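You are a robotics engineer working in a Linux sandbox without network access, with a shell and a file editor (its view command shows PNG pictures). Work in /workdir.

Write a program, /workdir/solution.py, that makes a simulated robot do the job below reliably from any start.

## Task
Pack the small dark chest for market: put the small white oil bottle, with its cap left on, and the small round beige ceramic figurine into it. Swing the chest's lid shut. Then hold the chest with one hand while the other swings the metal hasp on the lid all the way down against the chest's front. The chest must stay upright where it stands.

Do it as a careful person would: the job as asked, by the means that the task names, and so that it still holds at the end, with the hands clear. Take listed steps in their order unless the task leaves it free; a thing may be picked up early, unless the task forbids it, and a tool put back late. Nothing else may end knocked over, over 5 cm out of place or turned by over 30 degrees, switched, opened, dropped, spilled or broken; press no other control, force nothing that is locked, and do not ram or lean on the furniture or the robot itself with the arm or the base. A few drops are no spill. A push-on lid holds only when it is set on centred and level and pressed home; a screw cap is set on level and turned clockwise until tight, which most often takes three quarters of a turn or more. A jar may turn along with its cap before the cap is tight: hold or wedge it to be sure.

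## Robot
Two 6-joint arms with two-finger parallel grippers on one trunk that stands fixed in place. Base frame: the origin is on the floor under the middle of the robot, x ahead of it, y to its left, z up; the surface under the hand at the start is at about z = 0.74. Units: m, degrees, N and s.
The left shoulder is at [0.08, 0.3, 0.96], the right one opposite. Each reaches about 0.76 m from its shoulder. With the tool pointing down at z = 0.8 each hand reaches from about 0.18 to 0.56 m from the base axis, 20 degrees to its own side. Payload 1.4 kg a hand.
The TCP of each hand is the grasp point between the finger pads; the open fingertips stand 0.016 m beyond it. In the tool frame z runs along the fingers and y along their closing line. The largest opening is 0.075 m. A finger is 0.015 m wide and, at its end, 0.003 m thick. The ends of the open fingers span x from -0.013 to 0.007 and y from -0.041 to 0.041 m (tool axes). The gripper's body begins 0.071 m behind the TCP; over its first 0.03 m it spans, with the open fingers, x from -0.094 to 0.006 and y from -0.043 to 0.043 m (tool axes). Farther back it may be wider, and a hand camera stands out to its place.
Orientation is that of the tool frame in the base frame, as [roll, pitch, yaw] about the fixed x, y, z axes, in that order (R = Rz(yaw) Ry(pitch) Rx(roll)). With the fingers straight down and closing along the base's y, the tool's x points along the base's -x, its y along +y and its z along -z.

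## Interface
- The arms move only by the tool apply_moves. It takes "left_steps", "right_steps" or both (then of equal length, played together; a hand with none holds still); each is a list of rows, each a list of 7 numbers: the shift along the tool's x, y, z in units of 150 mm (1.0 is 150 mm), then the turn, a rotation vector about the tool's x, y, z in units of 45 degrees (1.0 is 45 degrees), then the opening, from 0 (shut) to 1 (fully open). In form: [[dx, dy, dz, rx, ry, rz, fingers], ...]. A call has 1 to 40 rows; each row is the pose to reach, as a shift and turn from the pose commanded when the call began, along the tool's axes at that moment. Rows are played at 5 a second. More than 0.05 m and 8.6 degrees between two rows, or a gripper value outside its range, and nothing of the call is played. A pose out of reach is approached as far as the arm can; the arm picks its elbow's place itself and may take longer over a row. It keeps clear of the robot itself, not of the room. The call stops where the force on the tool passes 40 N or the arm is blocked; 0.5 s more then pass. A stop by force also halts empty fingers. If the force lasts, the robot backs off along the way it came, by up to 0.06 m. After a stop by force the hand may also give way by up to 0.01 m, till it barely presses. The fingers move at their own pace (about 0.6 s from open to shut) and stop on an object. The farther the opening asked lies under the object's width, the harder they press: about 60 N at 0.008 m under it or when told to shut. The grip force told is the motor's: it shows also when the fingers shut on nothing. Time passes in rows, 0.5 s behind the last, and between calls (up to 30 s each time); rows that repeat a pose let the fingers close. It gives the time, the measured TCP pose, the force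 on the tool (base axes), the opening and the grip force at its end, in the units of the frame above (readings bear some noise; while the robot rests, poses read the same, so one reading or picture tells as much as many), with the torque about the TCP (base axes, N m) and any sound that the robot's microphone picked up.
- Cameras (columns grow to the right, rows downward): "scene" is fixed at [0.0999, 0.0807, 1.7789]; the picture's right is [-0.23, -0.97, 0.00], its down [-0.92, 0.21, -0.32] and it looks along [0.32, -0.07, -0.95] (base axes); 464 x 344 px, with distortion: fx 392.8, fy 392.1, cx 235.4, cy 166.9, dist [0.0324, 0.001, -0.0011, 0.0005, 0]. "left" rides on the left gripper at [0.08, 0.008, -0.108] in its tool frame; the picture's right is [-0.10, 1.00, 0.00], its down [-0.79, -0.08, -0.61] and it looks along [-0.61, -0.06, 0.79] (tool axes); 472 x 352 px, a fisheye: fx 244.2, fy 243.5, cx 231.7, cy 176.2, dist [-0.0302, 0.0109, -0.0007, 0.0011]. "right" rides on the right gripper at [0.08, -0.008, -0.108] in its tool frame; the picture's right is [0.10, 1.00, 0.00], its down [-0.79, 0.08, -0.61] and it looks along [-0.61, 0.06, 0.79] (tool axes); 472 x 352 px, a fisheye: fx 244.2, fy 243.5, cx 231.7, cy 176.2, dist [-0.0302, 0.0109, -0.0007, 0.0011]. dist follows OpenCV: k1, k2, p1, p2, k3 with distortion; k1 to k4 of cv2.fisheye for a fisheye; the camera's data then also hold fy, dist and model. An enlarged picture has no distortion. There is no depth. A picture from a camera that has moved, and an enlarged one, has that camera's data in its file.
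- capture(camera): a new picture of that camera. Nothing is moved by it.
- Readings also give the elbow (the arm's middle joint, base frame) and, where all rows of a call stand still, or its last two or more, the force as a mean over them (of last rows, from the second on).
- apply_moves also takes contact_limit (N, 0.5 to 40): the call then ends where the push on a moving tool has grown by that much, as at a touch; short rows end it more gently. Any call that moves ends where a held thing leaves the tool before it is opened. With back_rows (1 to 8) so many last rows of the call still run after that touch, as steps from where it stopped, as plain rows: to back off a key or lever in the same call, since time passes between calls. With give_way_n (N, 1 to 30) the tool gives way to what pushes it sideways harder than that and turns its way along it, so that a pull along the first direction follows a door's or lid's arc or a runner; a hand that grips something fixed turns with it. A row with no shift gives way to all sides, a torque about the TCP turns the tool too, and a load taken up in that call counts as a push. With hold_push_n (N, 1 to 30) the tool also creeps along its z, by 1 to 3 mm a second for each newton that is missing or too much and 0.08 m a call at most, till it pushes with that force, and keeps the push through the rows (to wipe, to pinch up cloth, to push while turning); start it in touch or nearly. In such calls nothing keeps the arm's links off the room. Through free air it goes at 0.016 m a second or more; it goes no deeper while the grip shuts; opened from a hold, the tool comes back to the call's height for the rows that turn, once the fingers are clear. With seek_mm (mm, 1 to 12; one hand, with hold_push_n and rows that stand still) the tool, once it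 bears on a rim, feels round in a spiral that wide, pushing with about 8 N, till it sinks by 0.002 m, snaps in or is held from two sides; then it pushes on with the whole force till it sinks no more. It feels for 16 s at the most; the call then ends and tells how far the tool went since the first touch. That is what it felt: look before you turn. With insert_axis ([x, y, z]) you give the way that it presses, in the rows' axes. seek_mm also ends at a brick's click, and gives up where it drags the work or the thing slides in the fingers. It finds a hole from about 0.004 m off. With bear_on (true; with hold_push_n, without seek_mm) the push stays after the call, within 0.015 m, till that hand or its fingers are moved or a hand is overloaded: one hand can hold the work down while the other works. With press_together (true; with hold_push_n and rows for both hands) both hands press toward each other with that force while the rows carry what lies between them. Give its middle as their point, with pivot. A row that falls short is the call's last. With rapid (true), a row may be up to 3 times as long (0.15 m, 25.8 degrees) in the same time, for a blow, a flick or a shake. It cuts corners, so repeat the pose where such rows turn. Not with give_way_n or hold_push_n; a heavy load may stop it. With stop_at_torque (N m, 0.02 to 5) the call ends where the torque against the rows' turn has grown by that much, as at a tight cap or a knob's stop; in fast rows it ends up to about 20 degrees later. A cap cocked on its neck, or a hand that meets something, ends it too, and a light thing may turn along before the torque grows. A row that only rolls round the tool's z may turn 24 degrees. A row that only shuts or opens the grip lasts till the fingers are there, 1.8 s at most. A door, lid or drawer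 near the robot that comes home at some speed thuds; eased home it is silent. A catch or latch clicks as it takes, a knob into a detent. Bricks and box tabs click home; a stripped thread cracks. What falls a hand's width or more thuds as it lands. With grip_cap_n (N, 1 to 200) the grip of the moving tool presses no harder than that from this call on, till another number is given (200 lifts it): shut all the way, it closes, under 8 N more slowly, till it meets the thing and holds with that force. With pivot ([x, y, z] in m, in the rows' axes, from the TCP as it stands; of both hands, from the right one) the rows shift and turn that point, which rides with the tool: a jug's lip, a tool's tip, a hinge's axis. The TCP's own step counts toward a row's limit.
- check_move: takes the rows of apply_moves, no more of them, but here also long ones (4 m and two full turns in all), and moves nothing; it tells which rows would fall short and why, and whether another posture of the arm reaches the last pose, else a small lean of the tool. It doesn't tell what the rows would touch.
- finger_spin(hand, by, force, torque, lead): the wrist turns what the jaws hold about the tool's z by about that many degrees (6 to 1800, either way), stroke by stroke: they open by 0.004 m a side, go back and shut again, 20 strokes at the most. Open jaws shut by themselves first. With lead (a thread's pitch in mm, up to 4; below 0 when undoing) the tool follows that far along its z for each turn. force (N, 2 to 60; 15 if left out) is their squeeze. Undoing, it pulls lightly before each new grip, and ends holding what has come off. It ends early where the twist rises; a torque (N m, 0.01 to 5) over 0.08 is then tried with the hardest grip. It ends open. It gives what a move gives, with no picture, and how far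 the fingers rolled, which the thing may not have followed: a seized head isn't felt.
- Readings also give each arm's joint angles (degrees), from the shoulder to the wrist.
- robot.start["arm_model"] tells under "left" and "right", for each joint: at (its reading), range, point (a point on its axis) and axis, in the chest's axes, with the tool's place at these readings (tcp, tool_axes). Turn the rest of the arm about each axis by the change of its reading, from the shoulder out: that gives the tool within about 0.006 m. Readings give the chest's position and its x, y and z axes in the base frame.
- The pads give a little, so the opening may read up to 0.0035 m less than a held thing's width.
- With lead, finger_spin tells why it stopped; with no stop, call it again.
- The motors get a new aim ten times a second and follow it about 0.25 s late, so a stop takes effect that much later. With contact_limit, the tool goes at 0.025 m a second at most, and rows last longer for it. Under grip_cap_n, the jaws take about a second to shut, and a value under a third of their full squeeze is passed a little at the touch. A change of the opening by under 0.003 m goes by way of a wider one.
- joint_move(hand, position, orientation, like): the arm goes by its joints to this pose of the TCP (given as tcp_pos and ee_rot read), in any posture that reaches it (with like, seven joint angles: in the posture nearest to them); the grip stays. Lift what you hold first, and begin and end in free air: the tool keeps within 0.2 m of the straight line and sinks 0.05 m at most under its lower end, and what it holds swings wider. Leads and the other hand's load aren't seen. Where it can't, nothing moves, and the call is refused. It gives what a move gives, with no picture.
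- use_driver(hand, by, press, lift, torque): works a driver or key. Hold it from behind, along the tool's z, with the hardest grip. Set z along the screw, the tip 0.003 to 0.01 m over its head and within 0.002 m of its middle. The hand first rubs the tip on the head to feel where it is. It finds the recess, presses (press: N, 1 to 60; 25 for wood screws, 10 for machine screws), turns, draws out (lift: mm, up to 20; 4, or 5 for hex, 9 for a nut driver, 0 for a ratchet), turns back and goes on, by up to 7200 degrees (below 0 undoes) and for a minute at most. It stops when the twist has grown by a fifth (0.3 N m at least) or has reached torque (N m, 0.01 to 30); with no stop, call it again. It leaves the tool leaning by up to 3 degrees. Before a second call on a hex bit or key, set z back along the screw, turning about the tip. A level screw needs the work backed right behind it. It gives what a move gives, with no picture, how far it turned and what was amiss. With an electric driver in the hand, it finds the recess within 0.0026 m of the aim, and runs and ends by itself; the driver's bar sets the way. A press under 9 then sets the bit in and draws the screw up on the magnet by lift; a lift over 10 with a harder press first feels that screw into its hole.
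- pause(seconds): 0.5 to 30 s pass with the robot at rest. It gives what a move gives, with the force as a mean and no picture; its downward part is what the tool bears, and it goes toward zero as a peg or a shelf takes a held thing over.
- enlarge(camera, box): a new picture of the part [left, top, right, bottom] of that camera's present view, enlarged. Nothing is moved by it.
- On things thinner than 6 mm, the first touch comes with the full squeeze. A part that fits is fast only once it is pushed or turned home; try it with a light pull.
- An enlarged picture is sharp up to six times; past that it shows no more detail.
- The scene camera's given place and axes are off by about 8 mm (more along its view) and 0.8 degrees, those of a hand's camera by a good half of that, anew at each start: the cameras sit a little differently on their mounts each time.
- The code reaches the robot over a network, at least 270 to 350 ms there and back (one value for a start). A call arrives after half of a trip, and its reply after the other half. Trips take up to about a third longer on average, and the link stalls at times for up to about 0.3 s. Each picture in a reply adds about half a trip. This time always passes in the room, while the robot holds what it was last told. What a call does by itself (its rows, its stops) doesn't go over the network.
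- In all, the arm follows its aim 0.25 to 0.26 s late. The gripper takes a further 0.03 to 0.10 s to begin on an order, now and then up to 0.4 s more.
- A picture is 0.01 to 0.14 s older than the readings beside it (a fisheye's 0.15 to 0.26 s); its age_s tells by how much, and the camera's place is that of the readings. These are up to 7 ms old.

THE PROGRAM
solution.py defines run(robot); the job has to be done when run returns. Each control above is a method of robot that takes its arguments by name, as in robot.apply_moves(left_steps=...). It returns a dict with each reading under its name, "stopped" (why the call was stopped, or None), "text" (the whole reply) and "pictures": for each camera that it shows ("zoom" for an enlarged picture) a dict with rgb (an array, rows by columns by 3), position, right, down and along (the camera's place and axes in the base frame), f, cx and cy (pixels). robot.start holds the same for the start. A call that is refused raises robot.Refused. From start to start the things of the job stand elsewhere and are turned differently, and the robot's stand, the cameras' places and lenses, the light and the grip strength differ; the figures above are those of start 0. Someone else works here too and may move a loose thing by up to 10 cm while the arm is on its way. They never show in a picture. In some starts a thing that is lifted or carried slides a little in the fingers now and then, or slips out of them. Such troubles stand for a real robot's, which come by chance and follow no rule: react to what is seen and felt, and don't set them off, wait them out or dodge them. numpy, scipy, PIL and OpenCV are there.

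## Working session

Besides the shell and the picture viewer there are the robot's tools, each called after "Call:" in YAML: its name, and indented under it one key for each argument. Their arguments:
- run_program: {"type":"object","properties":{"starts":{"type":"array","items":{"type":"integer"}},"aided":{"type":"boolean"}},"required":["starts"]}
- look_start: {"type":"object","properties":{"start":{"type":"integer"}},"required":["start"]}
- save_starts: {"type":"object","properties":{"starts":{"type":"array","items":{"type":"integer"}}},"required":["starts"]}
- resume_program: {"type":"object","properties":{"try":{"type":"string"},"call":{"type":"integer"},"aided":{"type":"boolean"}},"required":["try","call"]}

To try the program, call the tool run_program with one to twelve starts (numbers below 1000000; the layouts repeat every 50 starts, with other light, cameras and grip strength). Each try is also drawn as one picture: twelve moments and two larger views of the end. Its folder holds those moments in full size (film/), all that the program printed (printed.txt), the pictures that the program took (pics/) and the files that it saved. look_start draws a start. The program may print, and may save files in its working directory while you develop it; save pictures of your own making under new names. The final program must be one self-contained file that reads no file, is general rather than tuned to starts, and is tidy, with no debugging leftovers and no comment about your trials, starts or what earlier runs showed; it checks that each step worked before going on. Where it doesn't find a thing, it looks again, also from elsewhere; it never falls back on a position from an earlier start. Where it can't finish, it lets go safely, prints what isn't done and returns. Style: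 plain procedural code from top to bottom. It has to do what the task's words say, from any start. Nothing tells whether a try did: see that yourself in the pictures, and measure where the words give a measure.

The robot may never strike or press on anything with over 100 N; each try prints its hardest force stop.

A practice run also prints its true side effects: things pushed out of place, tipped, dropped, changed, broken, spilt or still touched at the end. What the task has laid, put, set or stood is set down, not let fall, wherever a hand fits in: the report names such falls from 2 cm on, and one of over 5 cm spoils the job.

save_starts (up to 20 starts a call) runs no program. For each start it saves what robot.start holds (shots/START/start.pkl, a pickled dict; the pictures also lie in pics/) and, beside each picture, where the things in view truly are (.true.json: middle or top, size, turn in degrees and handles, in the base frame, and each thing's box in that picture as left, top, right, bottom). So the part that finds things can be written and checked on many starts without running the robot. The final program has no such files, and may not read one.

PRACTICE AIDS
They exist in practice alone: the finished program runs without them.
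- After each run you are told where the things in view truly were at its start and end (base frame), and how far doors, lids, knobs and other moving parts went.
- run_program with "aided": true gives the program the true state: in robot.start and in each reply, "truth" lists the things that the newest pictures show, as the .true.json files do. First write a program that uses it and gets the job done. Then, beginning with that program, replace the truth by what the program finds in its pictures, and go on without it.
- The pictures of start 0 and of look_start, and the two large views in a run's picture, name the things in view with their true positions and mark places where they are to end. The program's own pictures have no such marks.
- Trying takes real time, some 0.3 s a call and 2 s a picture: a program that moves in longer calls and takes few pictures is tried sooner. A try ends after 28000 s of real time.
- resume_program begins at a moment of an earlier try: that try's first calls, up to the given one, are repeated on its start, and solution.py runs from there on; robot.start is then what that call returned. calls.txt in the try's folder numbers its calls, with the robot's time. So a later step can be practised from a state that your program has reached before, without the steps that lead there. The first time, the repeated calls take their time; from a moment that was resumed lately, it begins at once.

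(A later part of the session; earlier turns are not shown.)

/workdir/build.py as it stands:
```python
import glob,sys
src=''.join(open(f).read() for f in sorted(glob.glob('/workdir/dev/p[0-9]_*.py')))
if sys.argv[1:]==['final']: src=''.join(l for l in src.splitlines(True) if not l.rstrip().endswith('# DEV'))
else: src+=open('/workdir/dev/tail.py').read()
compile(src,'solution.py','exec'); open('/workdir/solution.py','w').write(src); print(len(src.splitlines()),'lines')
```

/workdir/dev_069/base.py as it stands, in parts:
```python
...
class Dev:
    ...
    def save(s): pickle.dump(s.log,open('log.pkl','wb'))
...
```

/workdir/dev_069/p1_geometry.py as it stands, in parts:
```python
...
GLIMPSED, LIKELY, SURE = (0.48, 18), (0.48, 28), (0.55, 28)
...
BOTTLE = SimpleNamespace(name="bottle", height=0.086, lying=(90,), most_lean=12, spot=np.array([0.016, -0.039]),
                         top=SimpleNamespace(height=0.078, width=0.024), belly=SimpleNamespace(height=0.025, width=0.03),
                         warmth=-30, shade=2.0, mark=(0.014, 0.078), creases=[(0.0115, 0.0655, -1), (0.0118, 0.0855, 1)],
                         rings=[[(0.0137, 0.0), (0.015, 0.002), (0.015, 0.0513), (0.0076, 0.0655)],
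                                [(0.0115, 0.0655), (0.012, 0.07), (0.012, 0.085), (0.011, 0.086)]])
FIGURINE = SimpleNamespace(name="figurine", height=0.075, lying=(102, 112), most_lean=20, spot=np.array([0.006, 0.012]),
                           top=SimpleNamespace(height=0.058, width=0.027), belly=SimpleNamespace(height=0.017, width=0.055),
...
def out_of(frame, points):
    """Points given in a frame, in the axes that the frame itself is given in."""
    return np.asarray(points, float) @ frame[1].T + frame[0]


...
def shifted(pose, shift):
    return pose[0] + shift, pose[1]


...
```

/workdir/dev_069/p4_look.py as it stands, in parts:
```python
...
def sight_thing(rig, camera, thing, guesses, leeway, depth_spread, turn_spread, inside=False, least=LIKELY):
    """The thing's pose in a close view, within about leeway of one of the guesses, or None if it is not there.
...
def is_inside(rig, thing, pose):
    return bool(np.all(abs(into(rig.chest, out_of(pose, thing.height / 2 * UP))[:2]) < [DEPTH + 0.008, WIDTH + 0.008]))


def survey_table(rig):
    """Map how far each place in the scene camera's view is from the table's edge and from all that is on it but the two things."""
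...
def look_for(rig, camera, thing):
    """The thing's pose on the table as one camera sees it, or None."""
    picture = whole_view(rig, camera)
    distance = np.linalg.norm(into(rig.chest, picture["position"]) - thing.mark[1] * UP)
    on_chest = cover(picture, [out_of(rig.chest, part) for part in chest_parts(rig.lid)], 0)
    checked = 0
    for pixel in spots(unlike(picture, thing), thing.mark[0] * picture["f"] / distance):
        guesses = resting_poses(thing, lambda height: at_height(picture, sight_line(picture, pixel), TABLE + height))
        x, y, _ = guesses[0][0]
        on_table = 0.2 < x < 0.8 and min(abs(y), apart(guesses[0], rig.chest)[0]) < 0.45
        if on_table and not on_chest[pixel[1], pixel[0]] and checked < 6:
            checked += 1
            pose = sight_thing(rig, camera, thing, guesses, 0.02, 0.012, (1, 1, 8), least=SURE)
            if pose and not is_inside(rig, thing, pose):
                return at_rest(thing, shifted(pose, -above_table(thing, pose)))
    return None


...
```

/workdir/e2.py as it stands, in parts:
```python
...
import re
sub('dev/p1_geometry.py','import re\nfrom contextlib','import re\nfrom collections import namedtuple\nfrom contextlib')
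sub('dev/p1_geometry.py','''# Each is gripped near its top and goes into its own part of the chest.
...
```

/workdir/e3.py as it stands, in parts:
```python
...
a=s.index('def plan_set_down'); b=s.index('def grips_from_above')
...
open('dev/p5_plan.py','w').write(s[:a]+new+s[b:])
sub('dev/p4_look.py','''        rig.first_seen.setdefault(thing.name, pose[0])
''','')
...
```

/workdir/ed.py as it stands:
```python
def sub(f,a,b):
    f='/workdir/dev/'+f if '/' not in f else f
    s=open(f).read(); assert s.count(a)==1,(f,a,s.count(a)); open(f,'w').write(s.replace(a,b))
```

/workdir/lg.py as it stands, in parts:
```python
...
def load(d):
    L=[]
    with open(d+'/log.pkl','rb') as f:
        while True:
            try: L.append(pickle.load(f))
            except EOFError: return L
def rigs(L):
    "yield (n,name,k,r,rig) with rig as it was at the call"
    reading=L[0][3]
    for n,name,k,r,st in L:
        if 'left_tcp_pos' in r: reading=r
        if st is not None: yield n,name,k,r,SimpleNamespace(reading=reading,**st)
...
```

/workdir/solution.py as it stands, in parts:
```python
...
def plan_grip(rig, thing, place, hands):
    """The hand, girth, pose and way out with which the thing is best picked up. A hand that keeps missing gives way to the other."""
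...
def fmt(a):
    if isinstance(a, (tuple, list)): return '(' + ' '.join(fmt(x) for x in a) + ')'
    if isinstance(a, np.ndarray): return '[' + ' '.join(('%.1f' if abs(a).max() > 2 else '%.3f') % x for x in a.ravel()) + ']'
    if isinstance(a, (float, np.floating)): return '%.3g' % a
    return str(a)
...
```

Call:
run_program:
  starts: [708,729,725,702,733,719,706,715]
  aided: true

```text
start 708: the program ran to its end; ended at 622 s after 294 calls; force stops 0; side effects: none; picture: runs/070_start708/film.png
truly, at the start (base frame, m): cream hen figurine middle [0.372, 0.395, 0.777], turned -140.0 degrees; small dark chest middle [0.404, 0.137, 0.807], turned -97.0 degrees; small oil bottle middle [0.382, -0.019, 0.781], turned -90.0 degrees; chest lid middle [0.488, 0.127, 0.922], turned to 100.0 degrees (shut 0.0, open 100.0); chest hasp middle [0.509, 0.124, 1.0], turned to 120.0 degrees (shut 0.0, open 120.0); wire bow middle [0.598, 0.35, 0.75], turned -90.0 degrees; lid middle [0.382, -0.019, 0.818], turned -90.0 degrees; marker pen middle [0.58, -0.119, 0.749], turned -82.0 degrees; top wax paper sheet middle [0.664, -0.543, 0.741]; middle wax paper sheet middle [0.663, -0.545, 0.741]; bottom wax paper sheet middle [0.662, -0.547, 0.74]; kitchen scale middle [0.39, -0.685, 0.749], turned -90.0 degrees
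truly, at the end (base frame, m): small dark chest middle [0.404, 0.137, 0.807], turned -97.0 degrees; chest lid middle [0.41, 0.136, 0.896], turned to -0.0 degrees (shut 0.0, open 100.0); chest hasp middle [0.355, 0.143, 0.854], turned to -0.0 degrees (shut 0.0, open 120.0); kitchen scale middle [0.39, -0.685, 0.749], turned -90.0 degrees; kitchen scale tare button middle [0.314, -0.74, 0.759], slid to -0.0 (shut 0.0, open 0.002); wire bow middle [0.598, 0.35, 0.75], turned -90.0 degrees
truly, parts that move: chest lid turns from 0 (shut) to 100 (open) degrees: 100 at the start, -0 to 100 on the way, -0 at the end; chest hasp turns from 0 (shut) to 120 (open) degrees: 120 at the start, -0 to 120 on the way, -0 at the end; kitchen scale tare button slides from 0 (shut) to 2 (open) mm: -0 at the start, -0 to -0 on the way, -0 at the end; opened carton left flap turns from 0 (shut) to 150 (open) degrees: -0 at the start, -0 to -0 on the way, -0 at the end; opened carton front flap turns from 0 (shut) to 150 (open) degrees: -0 at the start, -0 to -0 on the way, -0 at the end
packing the bottle: injected slip
packing the figurine: injected slip
packing the figurine: a move ended early: stopped in row 8 (left hand): the held thing left the tool; the commanded pose is now the measured one
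packing the figurine: the figurine is no longer where it was seen
Done.

start 729: the program ran to its end; ended at 370 s after 183 calls; force stops 0; side effects: none; picture: runs/070_start729/film.png
truly, at the start (base frame, m): cream hen figurine middle [0.498, 0.439, 0.777], turned 153.0 degrees; small dark chest middle [0.466, 0.184, 0.807], turned -90.0 degrees; small oil bottle middle [0.432, 0.014, 0.781], turned -90.0 degrees; chest lid middle [0.55, 0.184, 0.922], turned to 100.0 degrees (shut 0.0, open 100.0); chest hasp middle [0.572, 0.184, 1.0], turned to 120.0 degrees (shut 0.0, open 120.0); front end fondant slice middle [0.41, 0.785, 0.784], turned -90.0 degrees; second fondant slice middle [0.45, 0.785, 0.784], turned -90.0 degrees; lid middle [0.432, 0.014, 0.818], turned -90.0 degrees; third fondant slice middle [0.49, 0.785, 0.784], turned -90.0 degrees; green plastic board middle [0.49, 0.785, 0.746], turned -90.0 degrees; marker pen middle [0.63, -0.086, 0.749], turned -82.0 degrees; rear end fondant slice middle [0.53, 0.785, 0.784], turned -90.0 degrees; kitchen scale middle [0.44, -0.685, 0.749], turned -90.0 degrees; top wax paper sheet middle [0.714, -0.543, 0.741]; middle wax paper sheet middle [0.713, -0.545, 0.741]; bottom wax paper sheet middle [0.712, -0.547, 0.74]
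truly, at the end (base frame, m): small dark chest middle [0.463, 0.184, 0.807], turned -89.0 degrees; chest lid middle [0.469, 0.184, 0.896], turned to -0.0 degrees (shut 0.0, open 100.0); chest hasp middle [0.414, 0.184, 0.854], turned to -0.0 degrees (shut 0.0, open 120.0); kitchen scale tare button middle [0.364, -0.74, 0.759], slid to -0.0 (shut 0.0, open 0.002); kitchen scale middle [0.44, -0.685, 0.749], turned -90.0 degrees; green plastic board middle [0.49, 0.785, 0.746], turned -90.0 degrees
truly, parts that move: chest lid turns from 0 (shut) to 100 (open) degrees: 100 at the start, -0 to 100 on the way, -0 at the end; chest hasp turns from 0 (shut) to 120 (open) degrees: 120 at the start, -0 to 120 on the way, -0 at the end; kitchen scale tare button slides from 0 (shut) to 2 (open) mm: -0 at the start, -0 to -0 on the way, -0 at the end; taped carton front flap turns from 0 (shut) to 150 (open) degrees: -0 at the start, -0 to -0 on the way, -0 at the end; taped carton right flap turns from 0 (shut) to 150 (open) degrees: -0 at the start, -0 to -0 on the way, -0 at the end; taped carton left flap turns from 0 (shut) to 150 (open) degrees: -0 at the start, -0 to -0 on the way, -0 at the end
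packing the figurine: injected slip
Done.

start 725: the program ran to its end; ended at 542 s after 254 calls; force stops 0; side effects: vial/cap was dropped, not set down; picture: runs/070_start725/film.png
truly, at the start (base frame, m): cream hen figurine middle [0.482, 0.36, 0.777], turned -51.0 degrees; small dark chest middle [0.468, 0.204, 0.807], turned -94.0 degrees; small oil bottle middle [0.432, 0.025, 0.781], turned -90.0 degrees; chest lid middle [0.552, 0.199, 0.922], turned to 100.0 degrees (shut 0.0, open 100.0); chest hasp middle [0.574, 0.198, 1.0], turned to 120.0 degrees (shut 0.0, open 120.0); wire bow middle [0.648, 0.35, 0.75], turned -90.0 degrees; lid middle [0.432, 0.025, 0.818], turned -90.0 degrees; marker pen middle [0.63, -0.075, 0.749], turned -82.0 degrees; kitchen scale middle [0.44, -0.685, 0.749], turned -90.0 degrees; top wax paper sheet middle [0.714, -0.543, 0.741]; middle wax paper sheet middle [0.713, -0.545, 0.741]; bottom wax paper sheet middle [0.712, -0.547, 0.74]
truly, at the end (base frame, m): small dark chest middle [0.466, 0.204, 0.807], turned -93.0 degrees; chest lid middle [0.472, 0.204, 0.896], turned to -0.0 degrees (shut 0.0, open 100.0); chest hasp middle [0.417, 0.207, 0.854], turned to -0.0 degrees (shut 0.0, open 120.0); kitchen scale tare button middle [0.364, -0.74, 0.759], slid to -0.0 (shut 0.0, open 0.002); kitchen scale middle [0.44, -0.685, 0.749], turned -90.0 degrees; front end fondant slice middle [0.41, 0.785, 0.784], turned -90.0 degrees; second fondant slice middle [0.45, 0.785, 0.784], turned -90.0 degrees; third fondant slice middle [0.49, 0.785, 0.784], turned -90.0 degrees
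truly, parts that move: chest lid turns from 0 (shut) to 100 (open) degrees: 100 at the start, -0 to 100 on the way, -0 at the end; chest hasp turns from 0 (shut) to 120 (open) degrees: 120 at the start, -0 to 120 on the way, -0 at the end; kitchen scale tare button slides from 0 (shut) to 2 (open) mm: -0 at the start, -0 to -0 on the way, -0 at the end; opened carton left flap turns from 0 (shut) to 150 (open) degrees: -0 at the start, -0 to -0 on the way, -0 at the end; opened carton front flap turns from 0 (shut) to 150 (open) degrees: -0 at the start, -0 to -0 on the way, -0 at the end; taped carton front flap turns from 0 (shut) to 150 (open) degrees: -0 at the start, -0 to -0 on the way, -0 at the end; taped carton right flap turns from 0 (shut) to 150 (open) degrees: -0 at the start, -0 to -0 on the way, -0 at the end; taped carton left flap turns from 0 (shut) to 150 (open) degrees: -0 at the start, -0 to -0 on the way, -0 at the end
packing the bottle: injected slip
packing the figurine: injected slip
packing the figurine: the figurine is no longer where it was seen
Done.

start 702: the program ran to its end; ended at 455 s after 226 calls; force stops 0; side effects: none; picture: runs/070_start702/film.png
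truly, at the start (base frame, m): cream hen figurine middle [0.466, 0.138, 0.777], turned 156.0 degrees; small dark chest middle [0.405, -0.05, 0.807], turned -90.0 degrees; small oil bottle middle [0.371, -0.22, 0.781], turned -90.0 degrees; chest lid middle [0.489, -0.05, 0.922], turned to 100.0 degrees (shut 0.0, open 100.0); chest hasp middle [0.511, -0.05, 1.0], turned to 120.0 degrees (shut 0.0, open 120.0); lid middle [0.371, -0.22, 0.818], turned -90.0 degrees; marker pen middle [0.569, -0.32, 0.749], turned -82.0 degrees; wire bow middle [0.648, 0.25, 0.75], turned -90.0 degrees; front end fondant slice middle [0.41, 0.685, 0.784], turned -90.0 degrees; second fondant slice middle [0.45, 0.685, 0.784], turned -90.0 degrees; third fondant slice middle [0.49, 0.685, 0.784], turned -90.0 degrees; rear end fondant slice middle [0.53, 0.685, 0.784], turned -90.0 degrees; green plastic board middle [0.49, 0.685, 0.746], turned -90.0 degrees
truly, at the end (base frame, m): small dark chest middle [0.404, -0.052, 0.807], turned -90.0 degrees; chest lid middle [0.41, -0.052, 0.896], turned to -0.0 degrees (shut 0.0, open 100.0); chest hasp middle [0.355, -0.052, 0.854], turned to -0.0 degrees (shut 0.0, open 120.0); front end fondant slice middle [0.41, 0.685, 0.784], turned -90.0 degrees; second fondant slice middle [0.45, 0.685, 0.784], turned -90.0 degrees; third fondant slice middle [0.49, 0.685, 0.784], turned -90.0 degrees; kitchen scale middle [0.44, -0.785, 0.749], turned -90.0 degrees; green plastic board middle [0.49, 0.685, 0.746], turned -90.0 degrees; rear end fondant slice middle [0.53, 0.685, 0.784], turned -90.0 degrees
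truly, parts that move: chest lid turns from 0 (shut) to 100 (open) degrees: 100 at the start, -0 to 100 on the way, -0 at the end; chest hasp turns from 0 (shut) to 120 (open) degrees: 120 at the start, -0 to 120 on the way, -0 at the end; kitchen scale tare button slides from 0 (shut) to 2 (open) mm: -0 at the start, -0 to -0 on the way, -0 at the end; opened carton front flap turns from 0 (shut) to 150 (open) degrees: -0 at the start, -0 to -0 on the way, -0 at the end; opened carton left flap turns from 0 (shut) to 150 (open) degrees: -0 at the start, -0 to -0 on the way, -0 at the end
packing the figurine: injected slip
Done.

start 733: the program ran to its end; ended at 947 s after 547 calls; force stops 0; side effects: none; picture: runs/070_start733/film.png
truly, at the start (base frame, m): cream hen figurine middle [0.523, 0.273, 0.777], turned -142.0 degrees; small dark chest middle [0.607, 0.05, 0.807], turned -90.0 degrees; small oil bottle middle [0.573, -0.12, 0.781], turned -90.0 degrees; chest lid middle [0.691, 0.05, 0.922], turned to 100.0 degrees (shut 0.0, open 100.0); chest hasp middle [0.713, 0.05, 1.0], turned to 120.0 degrees (shut 0.0, open 120.0); lid middle [0.573, -0.12, 0.818], turned -90.0 degrees; wire bow middle [0.698, 0.35, 0.75], turned -90.0 degrees; marker pen middle [0.771, -0.22, 0.749], turned -82.0 degrees; kitchen scale middle [0.49, -0.685, 0.749], turned -90.0 degrees
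truly, at the end (base frame, m): cream hen figurine middle [0.523, 0.273, 0.777], turned -142.0 degrees; small dark chest middle [0.607, 0.05, 0.807], turned -90.0 degrees; small oil bottle middle [0.622, -0.061, 0.755], turned -47.0 degrees; chest lid middle [0.691, 0.05, 0.922], turned to 100.0 degrees (shut 0.0, open 100.0); chest hasp middle [0.713, 0.05, 1.0], turned to 120.0 degrees (shut 0.0, open 120.0); kitchen scale middle [0.49, -0.685, 0.749], turned -90.0 degrees; front end fondant slice middle [0.46, 0.785, 0.784], turned -90.0 degrees; second fondant slice middle [0.5, 0.785, 0.784], turned -90.0 degrees; third fondant slice middle [0.54, 0.785, 0.784], turned -90.0 degrees
truly, parts that move: chest lid turns from 0 (shut) to 100 (open) degrees: 100 at the start, 100 to 100 on the way, 100 at the end; chest hasp turns from 0 (shut) to 120 (open) degrees: 120 at the start, 120 to 120 on the way, 120 at the end; kitchen scale tare button slides from 0 (shut) to 2 (open) mm: -0 at the start, -0 to -0 on the way, -0 at the end; opened carton front flap turns from 0 (shut) to 150 (open) degrees: -0 at the start, -0 to -0 on the way, -0 at the end; opened carton left flap turns from 0 (shut) to 150 (open) degrees: -0 at the start, -0 to -0 on the way, -0 at the end; taped carton front flap turns from 0 (shut) to 150 (open) degrees: -0 at the start, -0 to -0 on the way, -0 at the end; opened carton right flap turns from 0 (shut) to 150 (open) degrees: -0 at the start, -0 to -0 on the way, -0 at the end
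packing the bottle: injected slip
packing the bottle: the bottle is not to be seen
packing the bottle: the bottle is not to be seen
packing the bottle: the bottle is not to be seen
packing the bottle: the bottle is not to be seen
packing the bottle: the bottle is not to be seen
packing the bottle: the bottle is not to be seen
packing the bottle: the bottle is not to be seen
packing the bottle: the bottle is not to be seen
packing the bottle: the bottle is not to be seen
Not done: packing the bottle, packing the figurine, shutting the lid, swinging the hasp down

start 719: the program ran to its end; ended at 972 s after 493 calls; force stops 0; side effects: figure on the floor; vial/cap was dropped, not set down; picture: runs/070_start719/film.png
truly, at the start (base frame, m): cream hen figurine middle [0.352, 0.066, 0.777], turned -56.0 degrees; small dark chest middle [0.443, -0.069, 0.807], turned -86.0 degrees; small oil bottle middle [0.432, -0.22, 0.781], turned -90.0 degrees; chest lid middle [0.527, -0.063, 0.922], turned to 100.0 degrees (shut 0.0, open 100.0); chest hasp middle [0.549, -0.062, 1.0], turned to 120.0 degrees (shut 0.0, open 120.0); lid middle [0.432, -0.22, 0.818], turned -90.0 degrees; wire bow middle [0.648, 0.3, 0.75], turned -90.0 degrees; marker pen middle [0.63, -0.32, 0.749], turned -82.0 degrees; front end fondant slice middle [0.41, 0.735, 0.784], turned -90.0 degrees
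truly, at the end (base frame, m): cream hen figurine middle [0.301, 0.068, 0.022], turned 109.0 degrees; small dark chest middle [0.443, -0.07, 0.807], turned -85.0 degrees; small oil bottle middle [0.455, -0.099, 0.788], turned -7.0 degrees; chest lid middle [0.528, -0.063, 0.922], turned to 100.0 degrees (shut 0.0, open 100.0); chest hasp middle [0.549, -0.061, 1.0], turned to 120.0 degrees (shut 0.0, open 120.0); front end fondant slice middle [0.41, 0.735, 0.784], turned -90.0 degrees; second fondant slice middle [0.45, 0.735, 0.784], turned -90.0 degrees; kitchen scale middle [0.44, -0.735, 0.749], turned -90.0 degrees; third fondant slice middle [0.49, 0.735, 0.784], turned -90.0 degrees; green plastic board middle [0.49, 0.735, 0.746], turned -90.0 degrees; rear end fondant slice middle [0.53, 0.735, 0.784], turned -90.0 degrees
truly, parts that move: chest lid turns from 0 (shut) to 100 (open) degrees: 100 at the start, 100 to 100 on the way, 100 at the end; chest hasp turns from 0 (shut) to 120 (open) degrees: 120 at the start, 120 to 120 on the way, 120 at the end; kitchen scale tare button slides from 0 (shut) to 2 (open) mm: -0 at the start, -0 to -0 on the way, -0 at the end; opened carton front flap turns from 0 (shut) to 150 (open) degrees: -0 at the start, -0 to -0 on the way, -0 at the end
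packing the bottle: injected slip
packing the figurine: injected slip
packing the figurine: the figurine is not to be seen
packing the figurine: the figurine is not to be seen
packing the figurine: the figurine is not to be seen
packing the figurine: the figurine is not to be seen
packing the figurine: the figurine is not to be seen
packing the figurine: the figurine is not to be seen
packing the figurine: the figurine is not to be seen
packing the figurine: the figurine is not to be seen
packing the figurine: the figurine is not to be seen
Not done: packing the figurine, shutting the lid, swinging the hasp down

start 706: the program ran to its end; ended at 522 s after 251 calls; force stops 0; side effects: vial/cap was dropped, not set down; picture: runs/070_start706/film.png
truly, at the start (base frame, m): cream hen figurine middle [0.628, 0.117, 0.777], turned -89.0 degrees; small dark chest middle [0.431, 0.038, 0.807], turned -132.0 degrees; small oil bottle middle [0.384, -0.086, 0.781], turned -135.0 degrees; chest lid middle [0.493, -0.019, 0.922], turned to 100.0 degrees (shut 0.0, open 100.0); chest hasp middle [0.509, -0.034, 1.0], turned to 120.0 degrees (shut 0.0, open 120.0); marker pen middle [0.453, -0.296, 0.749], turned -127.0 degrees; lid middle [0.384, -0.086, 0.818], turned -135.0 degrees; opened carton front flap middle [0.569, -0.545, 0.985], turned to -0.0 degrees (shut 0.0, open 150.0); opened carton left flap middle [0.636, -0.521, 0.989], turned to -0.0 degrees (shut 0.0, open 150.0); opened fondant carton middle [0.643, -0.612, 0.863], turned -132.0 degrees; blue liner sheet middle [0.643, -0.612, 0.973]; top wax paper sheet middle [0.227, -0.641, 0.741]; middle wax paper sheet middle [0.225, -0.642, 0.741]; bottom wax paper sheet middle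 [0.223, -0.643, 0.74]; opened carton right flap middle [0.6, -0.66, 0.989], turned to -0.0 degrees (shut 0.0, open 150.0)
truly, at the end (base frame, m): small dark chest middle [0.431, 0.043, 0.807], turned -134.0 degrees; chest lid middle [0.435, 0.039, 0.896], turned to -0.0 degrees (shut 0.0, open 100.0); chest hasp middle [0.396, 0.078, 0.854], turned to -0.0 degrees (shut 0.0, open 120.0); top wax paper sheet middle [0.227, -0.641, 0.741]; middle wax paper sheet middle [0.225, -0.642, 0.741]; bottom wax paper sheet middle [0.223, -0.643, 0.74]; yellow-ended wooden block middle [0.21, -0.807, 0.797], turned -180.0 degrees; opened carton front flap middle [0.569, -0.545, 0.985], turned to -0.0 degrees (shut 0.0, open 150.0); kitchen scale middle [-0.067, -0.548, 0.749], turned -135.0 degrees; plain wooden block middle [0.202, -0.82, 0.759], turned 178.0 degrees; marker pen middle [0.453, -0.296, 0.749], turned -127.0 degrees; opened carton right flap middle [0.6, -0.66, 0.989], turned to -0.0 degrees (shut 0.0, open 150.0); opened carton left flap middle [0.636, -0.521, 0.989], turned to -0.0 degrees (shut 0.0, open 150.0); blue liner sheet middle [0.643, -0.612, 0.973]
truly, parts that move: chest lid turns from 0 (shut) to 100 (open) degrees: 100 at the start, -0 to 100 on the way, -0 at the end; chest hasp turns from 0 (shut) to 120 (open) degrees: 120 at the start, -0 to 120 on the way, -0 at the end; opened carton front flap turns from 0 (shut) to 150 (open) degrees: -0 at the start, -0 to -0 on the way, -0 at the end; opened carton left flap turns from 0 (shut) to 150 (open) degrees: -0 at the start, -0 to -0 on the way, -0 at the end; opened carton right flap turns from 0 (shut) to 150 (open) degrees: -0 at the start, -0 to -0 on the way, -0 at the end
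packing the bottle: injected slip
packing the figurine: injected slip
Done.

start 715: the program ran to its end; ended at 436 s after 209 calls; force stops 0; side effects: none; picture: runs/070_start715/film.png
truly, at the start (base frame, m): cream hen figurine middle [0.377, 0.411, 0.777], turned -121.0 degrees; small dark chest middle [0.416, 0.159, 0.807], turned -90.0 degrees; small oil bottle middle [0.382, -0.011, 0.781], turned -90.0 degrees; chest lid middle [0.5, 0.159, 0.922], turned to 100.0 degrees (shut 0.0, open 100.0); chest hasp middle [0.522, 0.159, 1.0], turned to 120.0 degrees (shut 0.0, open 120.0); wire bow middle [0.598, 0.3, 0.75], turned -90.0 degrees; marker pen middle [0.58, -0.111, 0.749], turned -82.0 degrees; lid middle [0.382, -0.011, 0.818], turned -90.0 degrees; top wax paper sheet middle [0.664, -0.593, 0.741]; middle wax paper sheet middle [0.663, -0.595, 0.741]; bottom wax paper sheet middle [0.662, -0.597, 0.74]; second fondant slice middle [0.4, 0.735, 0.784], turned -90.0 degrees; front end fondant slice middle [0.36, 0.735, 0.784], turned -90.0 degrees; third fondant slice middle [0.44, 0.735, 0.784], turned -90.0 degrees
truly, at the end (base frame, m): small dark chest middle [0.412, 0.159, 0.807], turned -88.0 degrees; chest lid middle [0.418, 0.159, 0.896], turned to -0.0 degrees (shut 0.0, open 100.0); chest hasp middle [0.362, 0.158, 0.854], turned to -0.0 degrees (shut 0.0, open 120.0); green plastic board middle [0.44, 0.735, 0.746], turned -90.0 degrees; kitchen scale middle [0.39, -0.735, 0.749], turned -90.0 degrees
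truly, parts that move: chest lid turns from 0 (shut) to 100 (open) degrees: 100 at the start, -0 to 100 on the way, -0 at the end; chest hasp turns from 0 (shut) to 120 (open) degrees: 120 at the start, -0 to 120 on the way, -0 at the end; taped carton front flap turns from 0 (shut) to 150 (open) degrees: -0 at the start, -0 to -0 on the way, -0 at the end; taped carton right flap turns from 0 (shut) to 150 (open) degrees: -0 at the start, -0 to -0 on the way, -0 at the end; taped carton left flap turns from 0 (shut) to 150 (open) degrees: -0 at the start, -0 to -0 on the way, -0 at the end
packing the figurine: injected slip
Done.
```

```bash
cd /workdir && R=runs/070_start733; sed -n '/injected/,/not to be seen/p' $R/notes.txt | grep -v -E "lids|inside" | cut -c1-110 | head -34; grep -A16 "^def spots" dev/p2_vision.py
```

```text
23 t40 !!!!! packing the bottle injected slip
28 t50 scene chest [599.0 54.5 739.6] 0.315 0.928 211 100
30 t50 sight bottle scene ([631.4 324.4 752.9] [-0.070 0.998 -0.001]) 0.354 39.3 
31 t50 sight bottle scene ([773.0 -196.9 739.5] [-0.048 -0.999 -0.000]) 0.306 33 
32 t50 sight bottle scene ([629.4 381.0 757.2] [-0.048 -0.999 -0.015]) 0.321 35.6 
33 t50 sight bottle scene ([639.0 15.4 748.3] [-0.481 -0.877 0.002]) 0.461 47.5 
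34 t50 sight bottle scene ([182.3 34.9 760.8] [0.241 -0.971 -0.004]) 0.319 35.4 
35 t50 sight bottle scene ([640.4 291.3 770.4] [0.011 -1.000 -0.006]) 0.327 36 
39 t66 sight chest left [-1.6 -1.7 6.0] [0.585 0.934 1.239] 0.92 136
45 t82 sight chest right [-17.8 7.9 4.8] [-2.0 -2.2 0.5] 0.905 121
47 t82 sight bottle right ([721.6 478.3 750.8] [-0.884 -0.467 0.016]) 0.21 13.2 
48 t82 sight bottle right ([527.5 389.6 745.7] [0.000 -0.001 1.000]) 0.0882 3 
49 t82 sight bottle right ([542.3 22.6 776.0] [-0.999 -0.052 -0.003]) 0.262 24.9 
54 t100 sight chest left [-1.5 4.3 1.9] [0.121 -1.295 0.656] 0.842 235
56 t100 sight bottle left ([624.7 325.8 759.5] [-0.037 0.999 0.005]) 0.356 38.5 
57 t100 sight bottle left ([594.7 381.3 746.5] [0.485 -0.875 0.000]) 0.223 24.3 
58 t100 sight bottle left ([632.2 302.8 755.0] [0.163 -0.987 -0.000]) 0.266 25 
59 t100 sight bottle left ([649.6 204.8 750.9] [1.000 0.001 0.000]) 0.435 10 
64 t118 sight chest right [0.9 -6.6 0.8] [-1.0 -2.2 -1.0] 0.821 188
66 t118 sight bottle right ([605.2 282.8 769.6] [0.052 0.999 0.014]) 0.39 36.7 
67 t118 sight bottle right ([794.9 -210.2 731.1] [0.011 -1.000 -0.006]) 0.49 36.3 
68 t118 sight bottle right ([612.5 -1.1 772.3] [-0.342 -0.940 0.007]) 0.303 32.7 
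69 t118 sight bottle right ([791.9 -109.1 739.0] [-0.370 -0.929 0.006]) 0.197 12.4 
70 t118 sight bottle right ([497.9 267.6 749.9] [-0.769 0.639 0.002]) 0.171 18.5 
75 t137 sight chest left [0.8 3.3 -1.3] [-0.423 0.329 -0.480] 0.734 131
77 t137 sight bottle left ([633.2 321.6 779.4] [-0.058 -0.998 0.002]) 0.373 31.4 
78 t137 sight bottle left ([628.6 325.0 761.2] [-0.092 0.996 0.003]) 0.276 26 
79 t137 sight bottle left ([715.0 471.1 766.4] [-1.000 0.019 -0.011]) 0.386 40.9 
84 t153 sight chest right [2.0 -1.3 -1.7] [0.404 0.638 0.309] 0.685 145
86 t153 sight bottle right ([781.7 -200.5 740.6] [-0.026 -1.000 -0.008]) 0.251 27.9 
87 t153 sight bottle right ([555.5 -109.6 765.6] [0.738 0.675 -0.004]) 0.532 36.7 
90 t163 !!!!! packing the bottle the bottle is not to be seen
def spots(image, radius):
    """Pixels at which the image has a dark spot of about this radius, the clearest first."""
    soft = cv2.GaussianBlur(image, (0, 0), 0.15 * radius)
    ring = [np.roll(soft, np.round(1.8 * radius * yaw(angle)[:2, 0]).astype(int), (0, 1)) for angle in range(0, 360, 24)]
    score = np.sort(ring, 0)[2] - cv2.GaussianBlur(image, (0, 0), 0.4 * radius)
    rows, columns = np.nonzero((score == cv2.dilate(score, np.ones((int(3 * radius),) * 2))) & (score > 0.6))
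    return np.column_stack([columns, rows])[np.argsort(-score[rows, columns])]


def at_height(picture, direction, height):
    """Where a line of sight comes down to this height."""
    return picture["position"] + direction * (height - picture["position"][2]) / min(direction[2], -1e-3)


def stood_like(picture, pose, guess, middle):
    """The guess, moved at its own height until its middle is seen where the pose has it."""
    point = out_of(guess, middle)
```

```bash
cd /workdir && python3 - <<'EOF'
from lg import *
import solution as N
from PIL import Image
ims=[]
for n,name,k,r,rig in rigs(load('runs/070_start733')):
    if n in (29,65,85):
        p=r['pictures'][k['camera']]; im=(255*(p['rgb']/255.)**.7).astype('uint8'); ims.append(cv2.resize(im,(464,344)))
    if n>90: break
ims+=[cv2.resize(cv2.imread('runs/070_start733/v%03d.jpg'%n)[...,::-1],(344,344)) for n in (33,87)]
Image.fromarray(np.hstack(ims)).save('/tmp/a.png')
EOF
```

```text
(no output)
```

View /tmp/a.png

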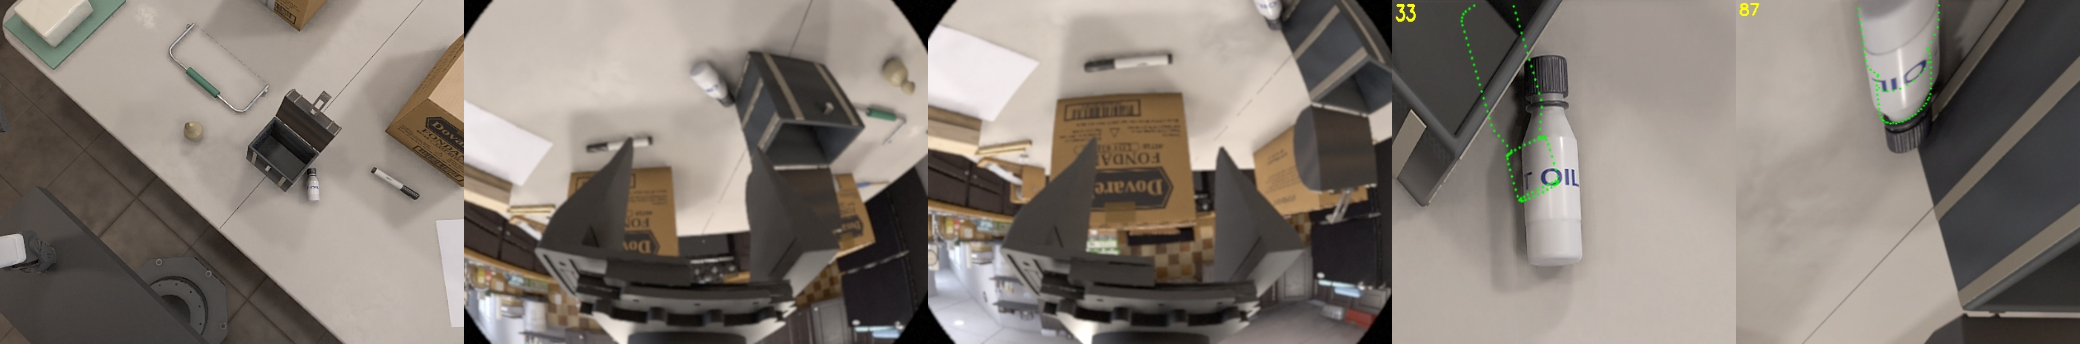

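```bash
cd /workdir && python3 - <<'EOF'
from ed import sub
sub('p4_look.py','''            if pose and not is_inside(rig, thing, pose):
''','''            if pose is None and thing is BOTTLE and thing.name in rig.lifted:  # On a fallen bottle the spot may be the label.
                guesses = [shifted(guess, LABEL_TO_CAP * guess[1][:, 2]) for guess in guesses[1:]]
                pose = sight_thing(rig, camera, thing, guesses, 0.02, 0.012, (1, 1, 8), least=SURE)
            if pose and not is_inside(rig, thing, pose):
''')
sub('p1_geometry.py','''FIGURINE = SimpleNamespace(''','''LABEL_TO_CAP = 0.045
FIGURINE = SimpleNamespace(''')
EOF
python3 build.py; python3 - <<'EOF'
from lg import *
import solution as N
N.show=lambda *a:None; N.note=lambda *a:print(*[N.fmt(x) for x in a])
R={n:(r,rig) for n,name,k,r,rig in rigs(load('runs/070_start733')) if 29<=n<=35}
rig=R[29][1]; z=iter([n for n in range(30,36) for _ in (0,1)])
rig.robot=SimpleNamespace(capture=lambda camera:R[29][0],enlarge=lambda **k:R[next(z)][0],start=dict(rig.reading,pictures=R[29][0]['pictures']))
p=N.look_for(rig,'scene',N.BOTTLE); print(N.out_of(p,[0,0,.041]))
rig.seen={'bottle':(N.BOTTLE,p),'figurine':(N.FIGURINE,rig.seen['figurine'][1])}; N.survey_table(rig); N.plan_grip(rig,N.BOTTLE,p,N.SIDE)
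EOF
sh nt.sh runs/070_start725 runs/070_start706 | grep -v "^[0-9]* TRUTH chest" | head -50
```

```text
1605 lines
sight bottle scene ([631.4 324.4 752.9] [-0.070 0.998 -0.001]) 0.354 39.3 
sight bottle scene ([621.2 421.4 746.2] [0.089 -0.996 -0.002]) 0.268 30 
sight bottle scene ([773.0 -196.9 739.5] [-0.048 -0.999 -0.000]) 0.306 33 
sight bottle scene ([772.4 -278.4 750.3] [-0.141 0.990 0.007]) 0.251 27.1 
sight bottle scene ([629.4 381.0 757.2] [-0.048 -0.999 -0.015]) 0.321 35.6 
sight bottle scene ([628.4 379.7 761.4] [-0.049 -0.999 -0.014]) 0.313 34.7 
sight bottle scene ([639.0 15.4 748.3] [-0.481 -0.877 0.002]) 0.461 47.5 
sight bottle scene ([578.7 -85.0 758.5] [0.723 0.690 -0.009]) 0.69 75.2 
[ 0.60831674 -0.05670475  0.75475372]
plan grip bottle right namespace(height=0.025, width=0.03) 0.192 [17.1 57.1 69.6 7.9 25.0 -12.2] 50.3 50.5
== runs/070_start725
15 bottle left 0.078, 0.0148 -34.9 45
27 SOUND heard: thud
27 TRUTH bottle [36.3 -203.5 15.0] tilt 90
34 bottle right 0.078, 0.0975 76.2 24.3
47 set 0.0252 [537.4 -88.6 [0.061 0.199 0.978]
55 bear right 9 [1.6 -0.0 4.3] [-3.2 -1.6 3.8]
57 TRUTH bottle [82.8 -294.5 41.0] tilt 0
64 bottle left 0.078, 0.0153 -38.8 45
95 TRUTH bottle [14.6 -36.7 48.0] tilt 0
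107 figurine left 0.058, 0.0158 9.81 30
122 TRUTH fig [-137.2 99.1 22.0] tilt 103
129 figurine left 0.058, 0.164 18.8 17
141 set 0.148 [371.2 110.6 [0.234 0.249 0.940]
148 bear left 3 [2.7 -2.7 8.1] [-1.8 2.6 5.9]
150 TRUTH fig [-98.4 -111.7 37.0] tilt 0
157 figurine left 0.058, 0.0196 29.1 30
162 !!!!! packing the figurine the figurine is no longer where it was seen
161 TRUTH fig [-91.3 -56.1 37.0] tilt 0
169 figurine left 0.058, 0.0198 -7.16 40
205 TRUTH fig [4.1 12.7 44.0] tilt 0
== runs/070_start706
19 bottle right 0.078, 0.0184 19.6 30
32 SOUND heard: thud
32 TRUTH bottle [109.8 -154.1 15.0] tilt 90
41 bottle right 0.078, 0.0268 119 4
52 set 0.164 [289.1 -118.4 [0.254 -0.967 -0.000]
60 bear right 9 [-1.3 1.9 4.9] [-2.3 -0.7 13.2]
63 TRUTH bottle [35.9 -227.4 15.0] tilt 90
73 bottle right 0.078, 0.00689 104 30
84 set 0.00611 [308.3 -154.9 [0.005 0.001 1.000]
93 bear right 9 [1.0 0.7 5.9] [-1.6 1.0 5.3]
95 TRUTH bottle [36.6 -226.7 41.0] tilt 0
102 bottle right 0.078, 0.0117 76.4 25
134 TRUTH bottle [0.4 -26.5 48.0] tilt 0
143 figurine left 0.058, 0.0252 -17.1 40
158 TRUTH fig [78.0 184.7 37.0] tilt 0
165 figurine left 0.058, 0.0257 -32.3 40
```

```bash
cd /workdir && python3 build.py final && awk 'length>140' solution.py; grep -n -E "DEV|note\(|show\(|halt\(|pickle|open\(|inject" solution.py; python3 - <<'EOF'
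import re,ast
s=open('solution.py').read(); t=ast.parse(s)
names=[n.name for n in t.body if isinstance(n,ast.FunctionDef)]+[x.id for n in t.body if isinstance(n,ast.Assign) for tt in n.targets for x in ast.walk(tt) if isinstance(x,ast.Name)]
print('unused',[n for n in names if len(re.findall(r'\b'+n+r'\b',s))<2])
EOF
cp -r dev dev_071; cp solution.py final_071.py
```

```text
1508 lines
unused []
```

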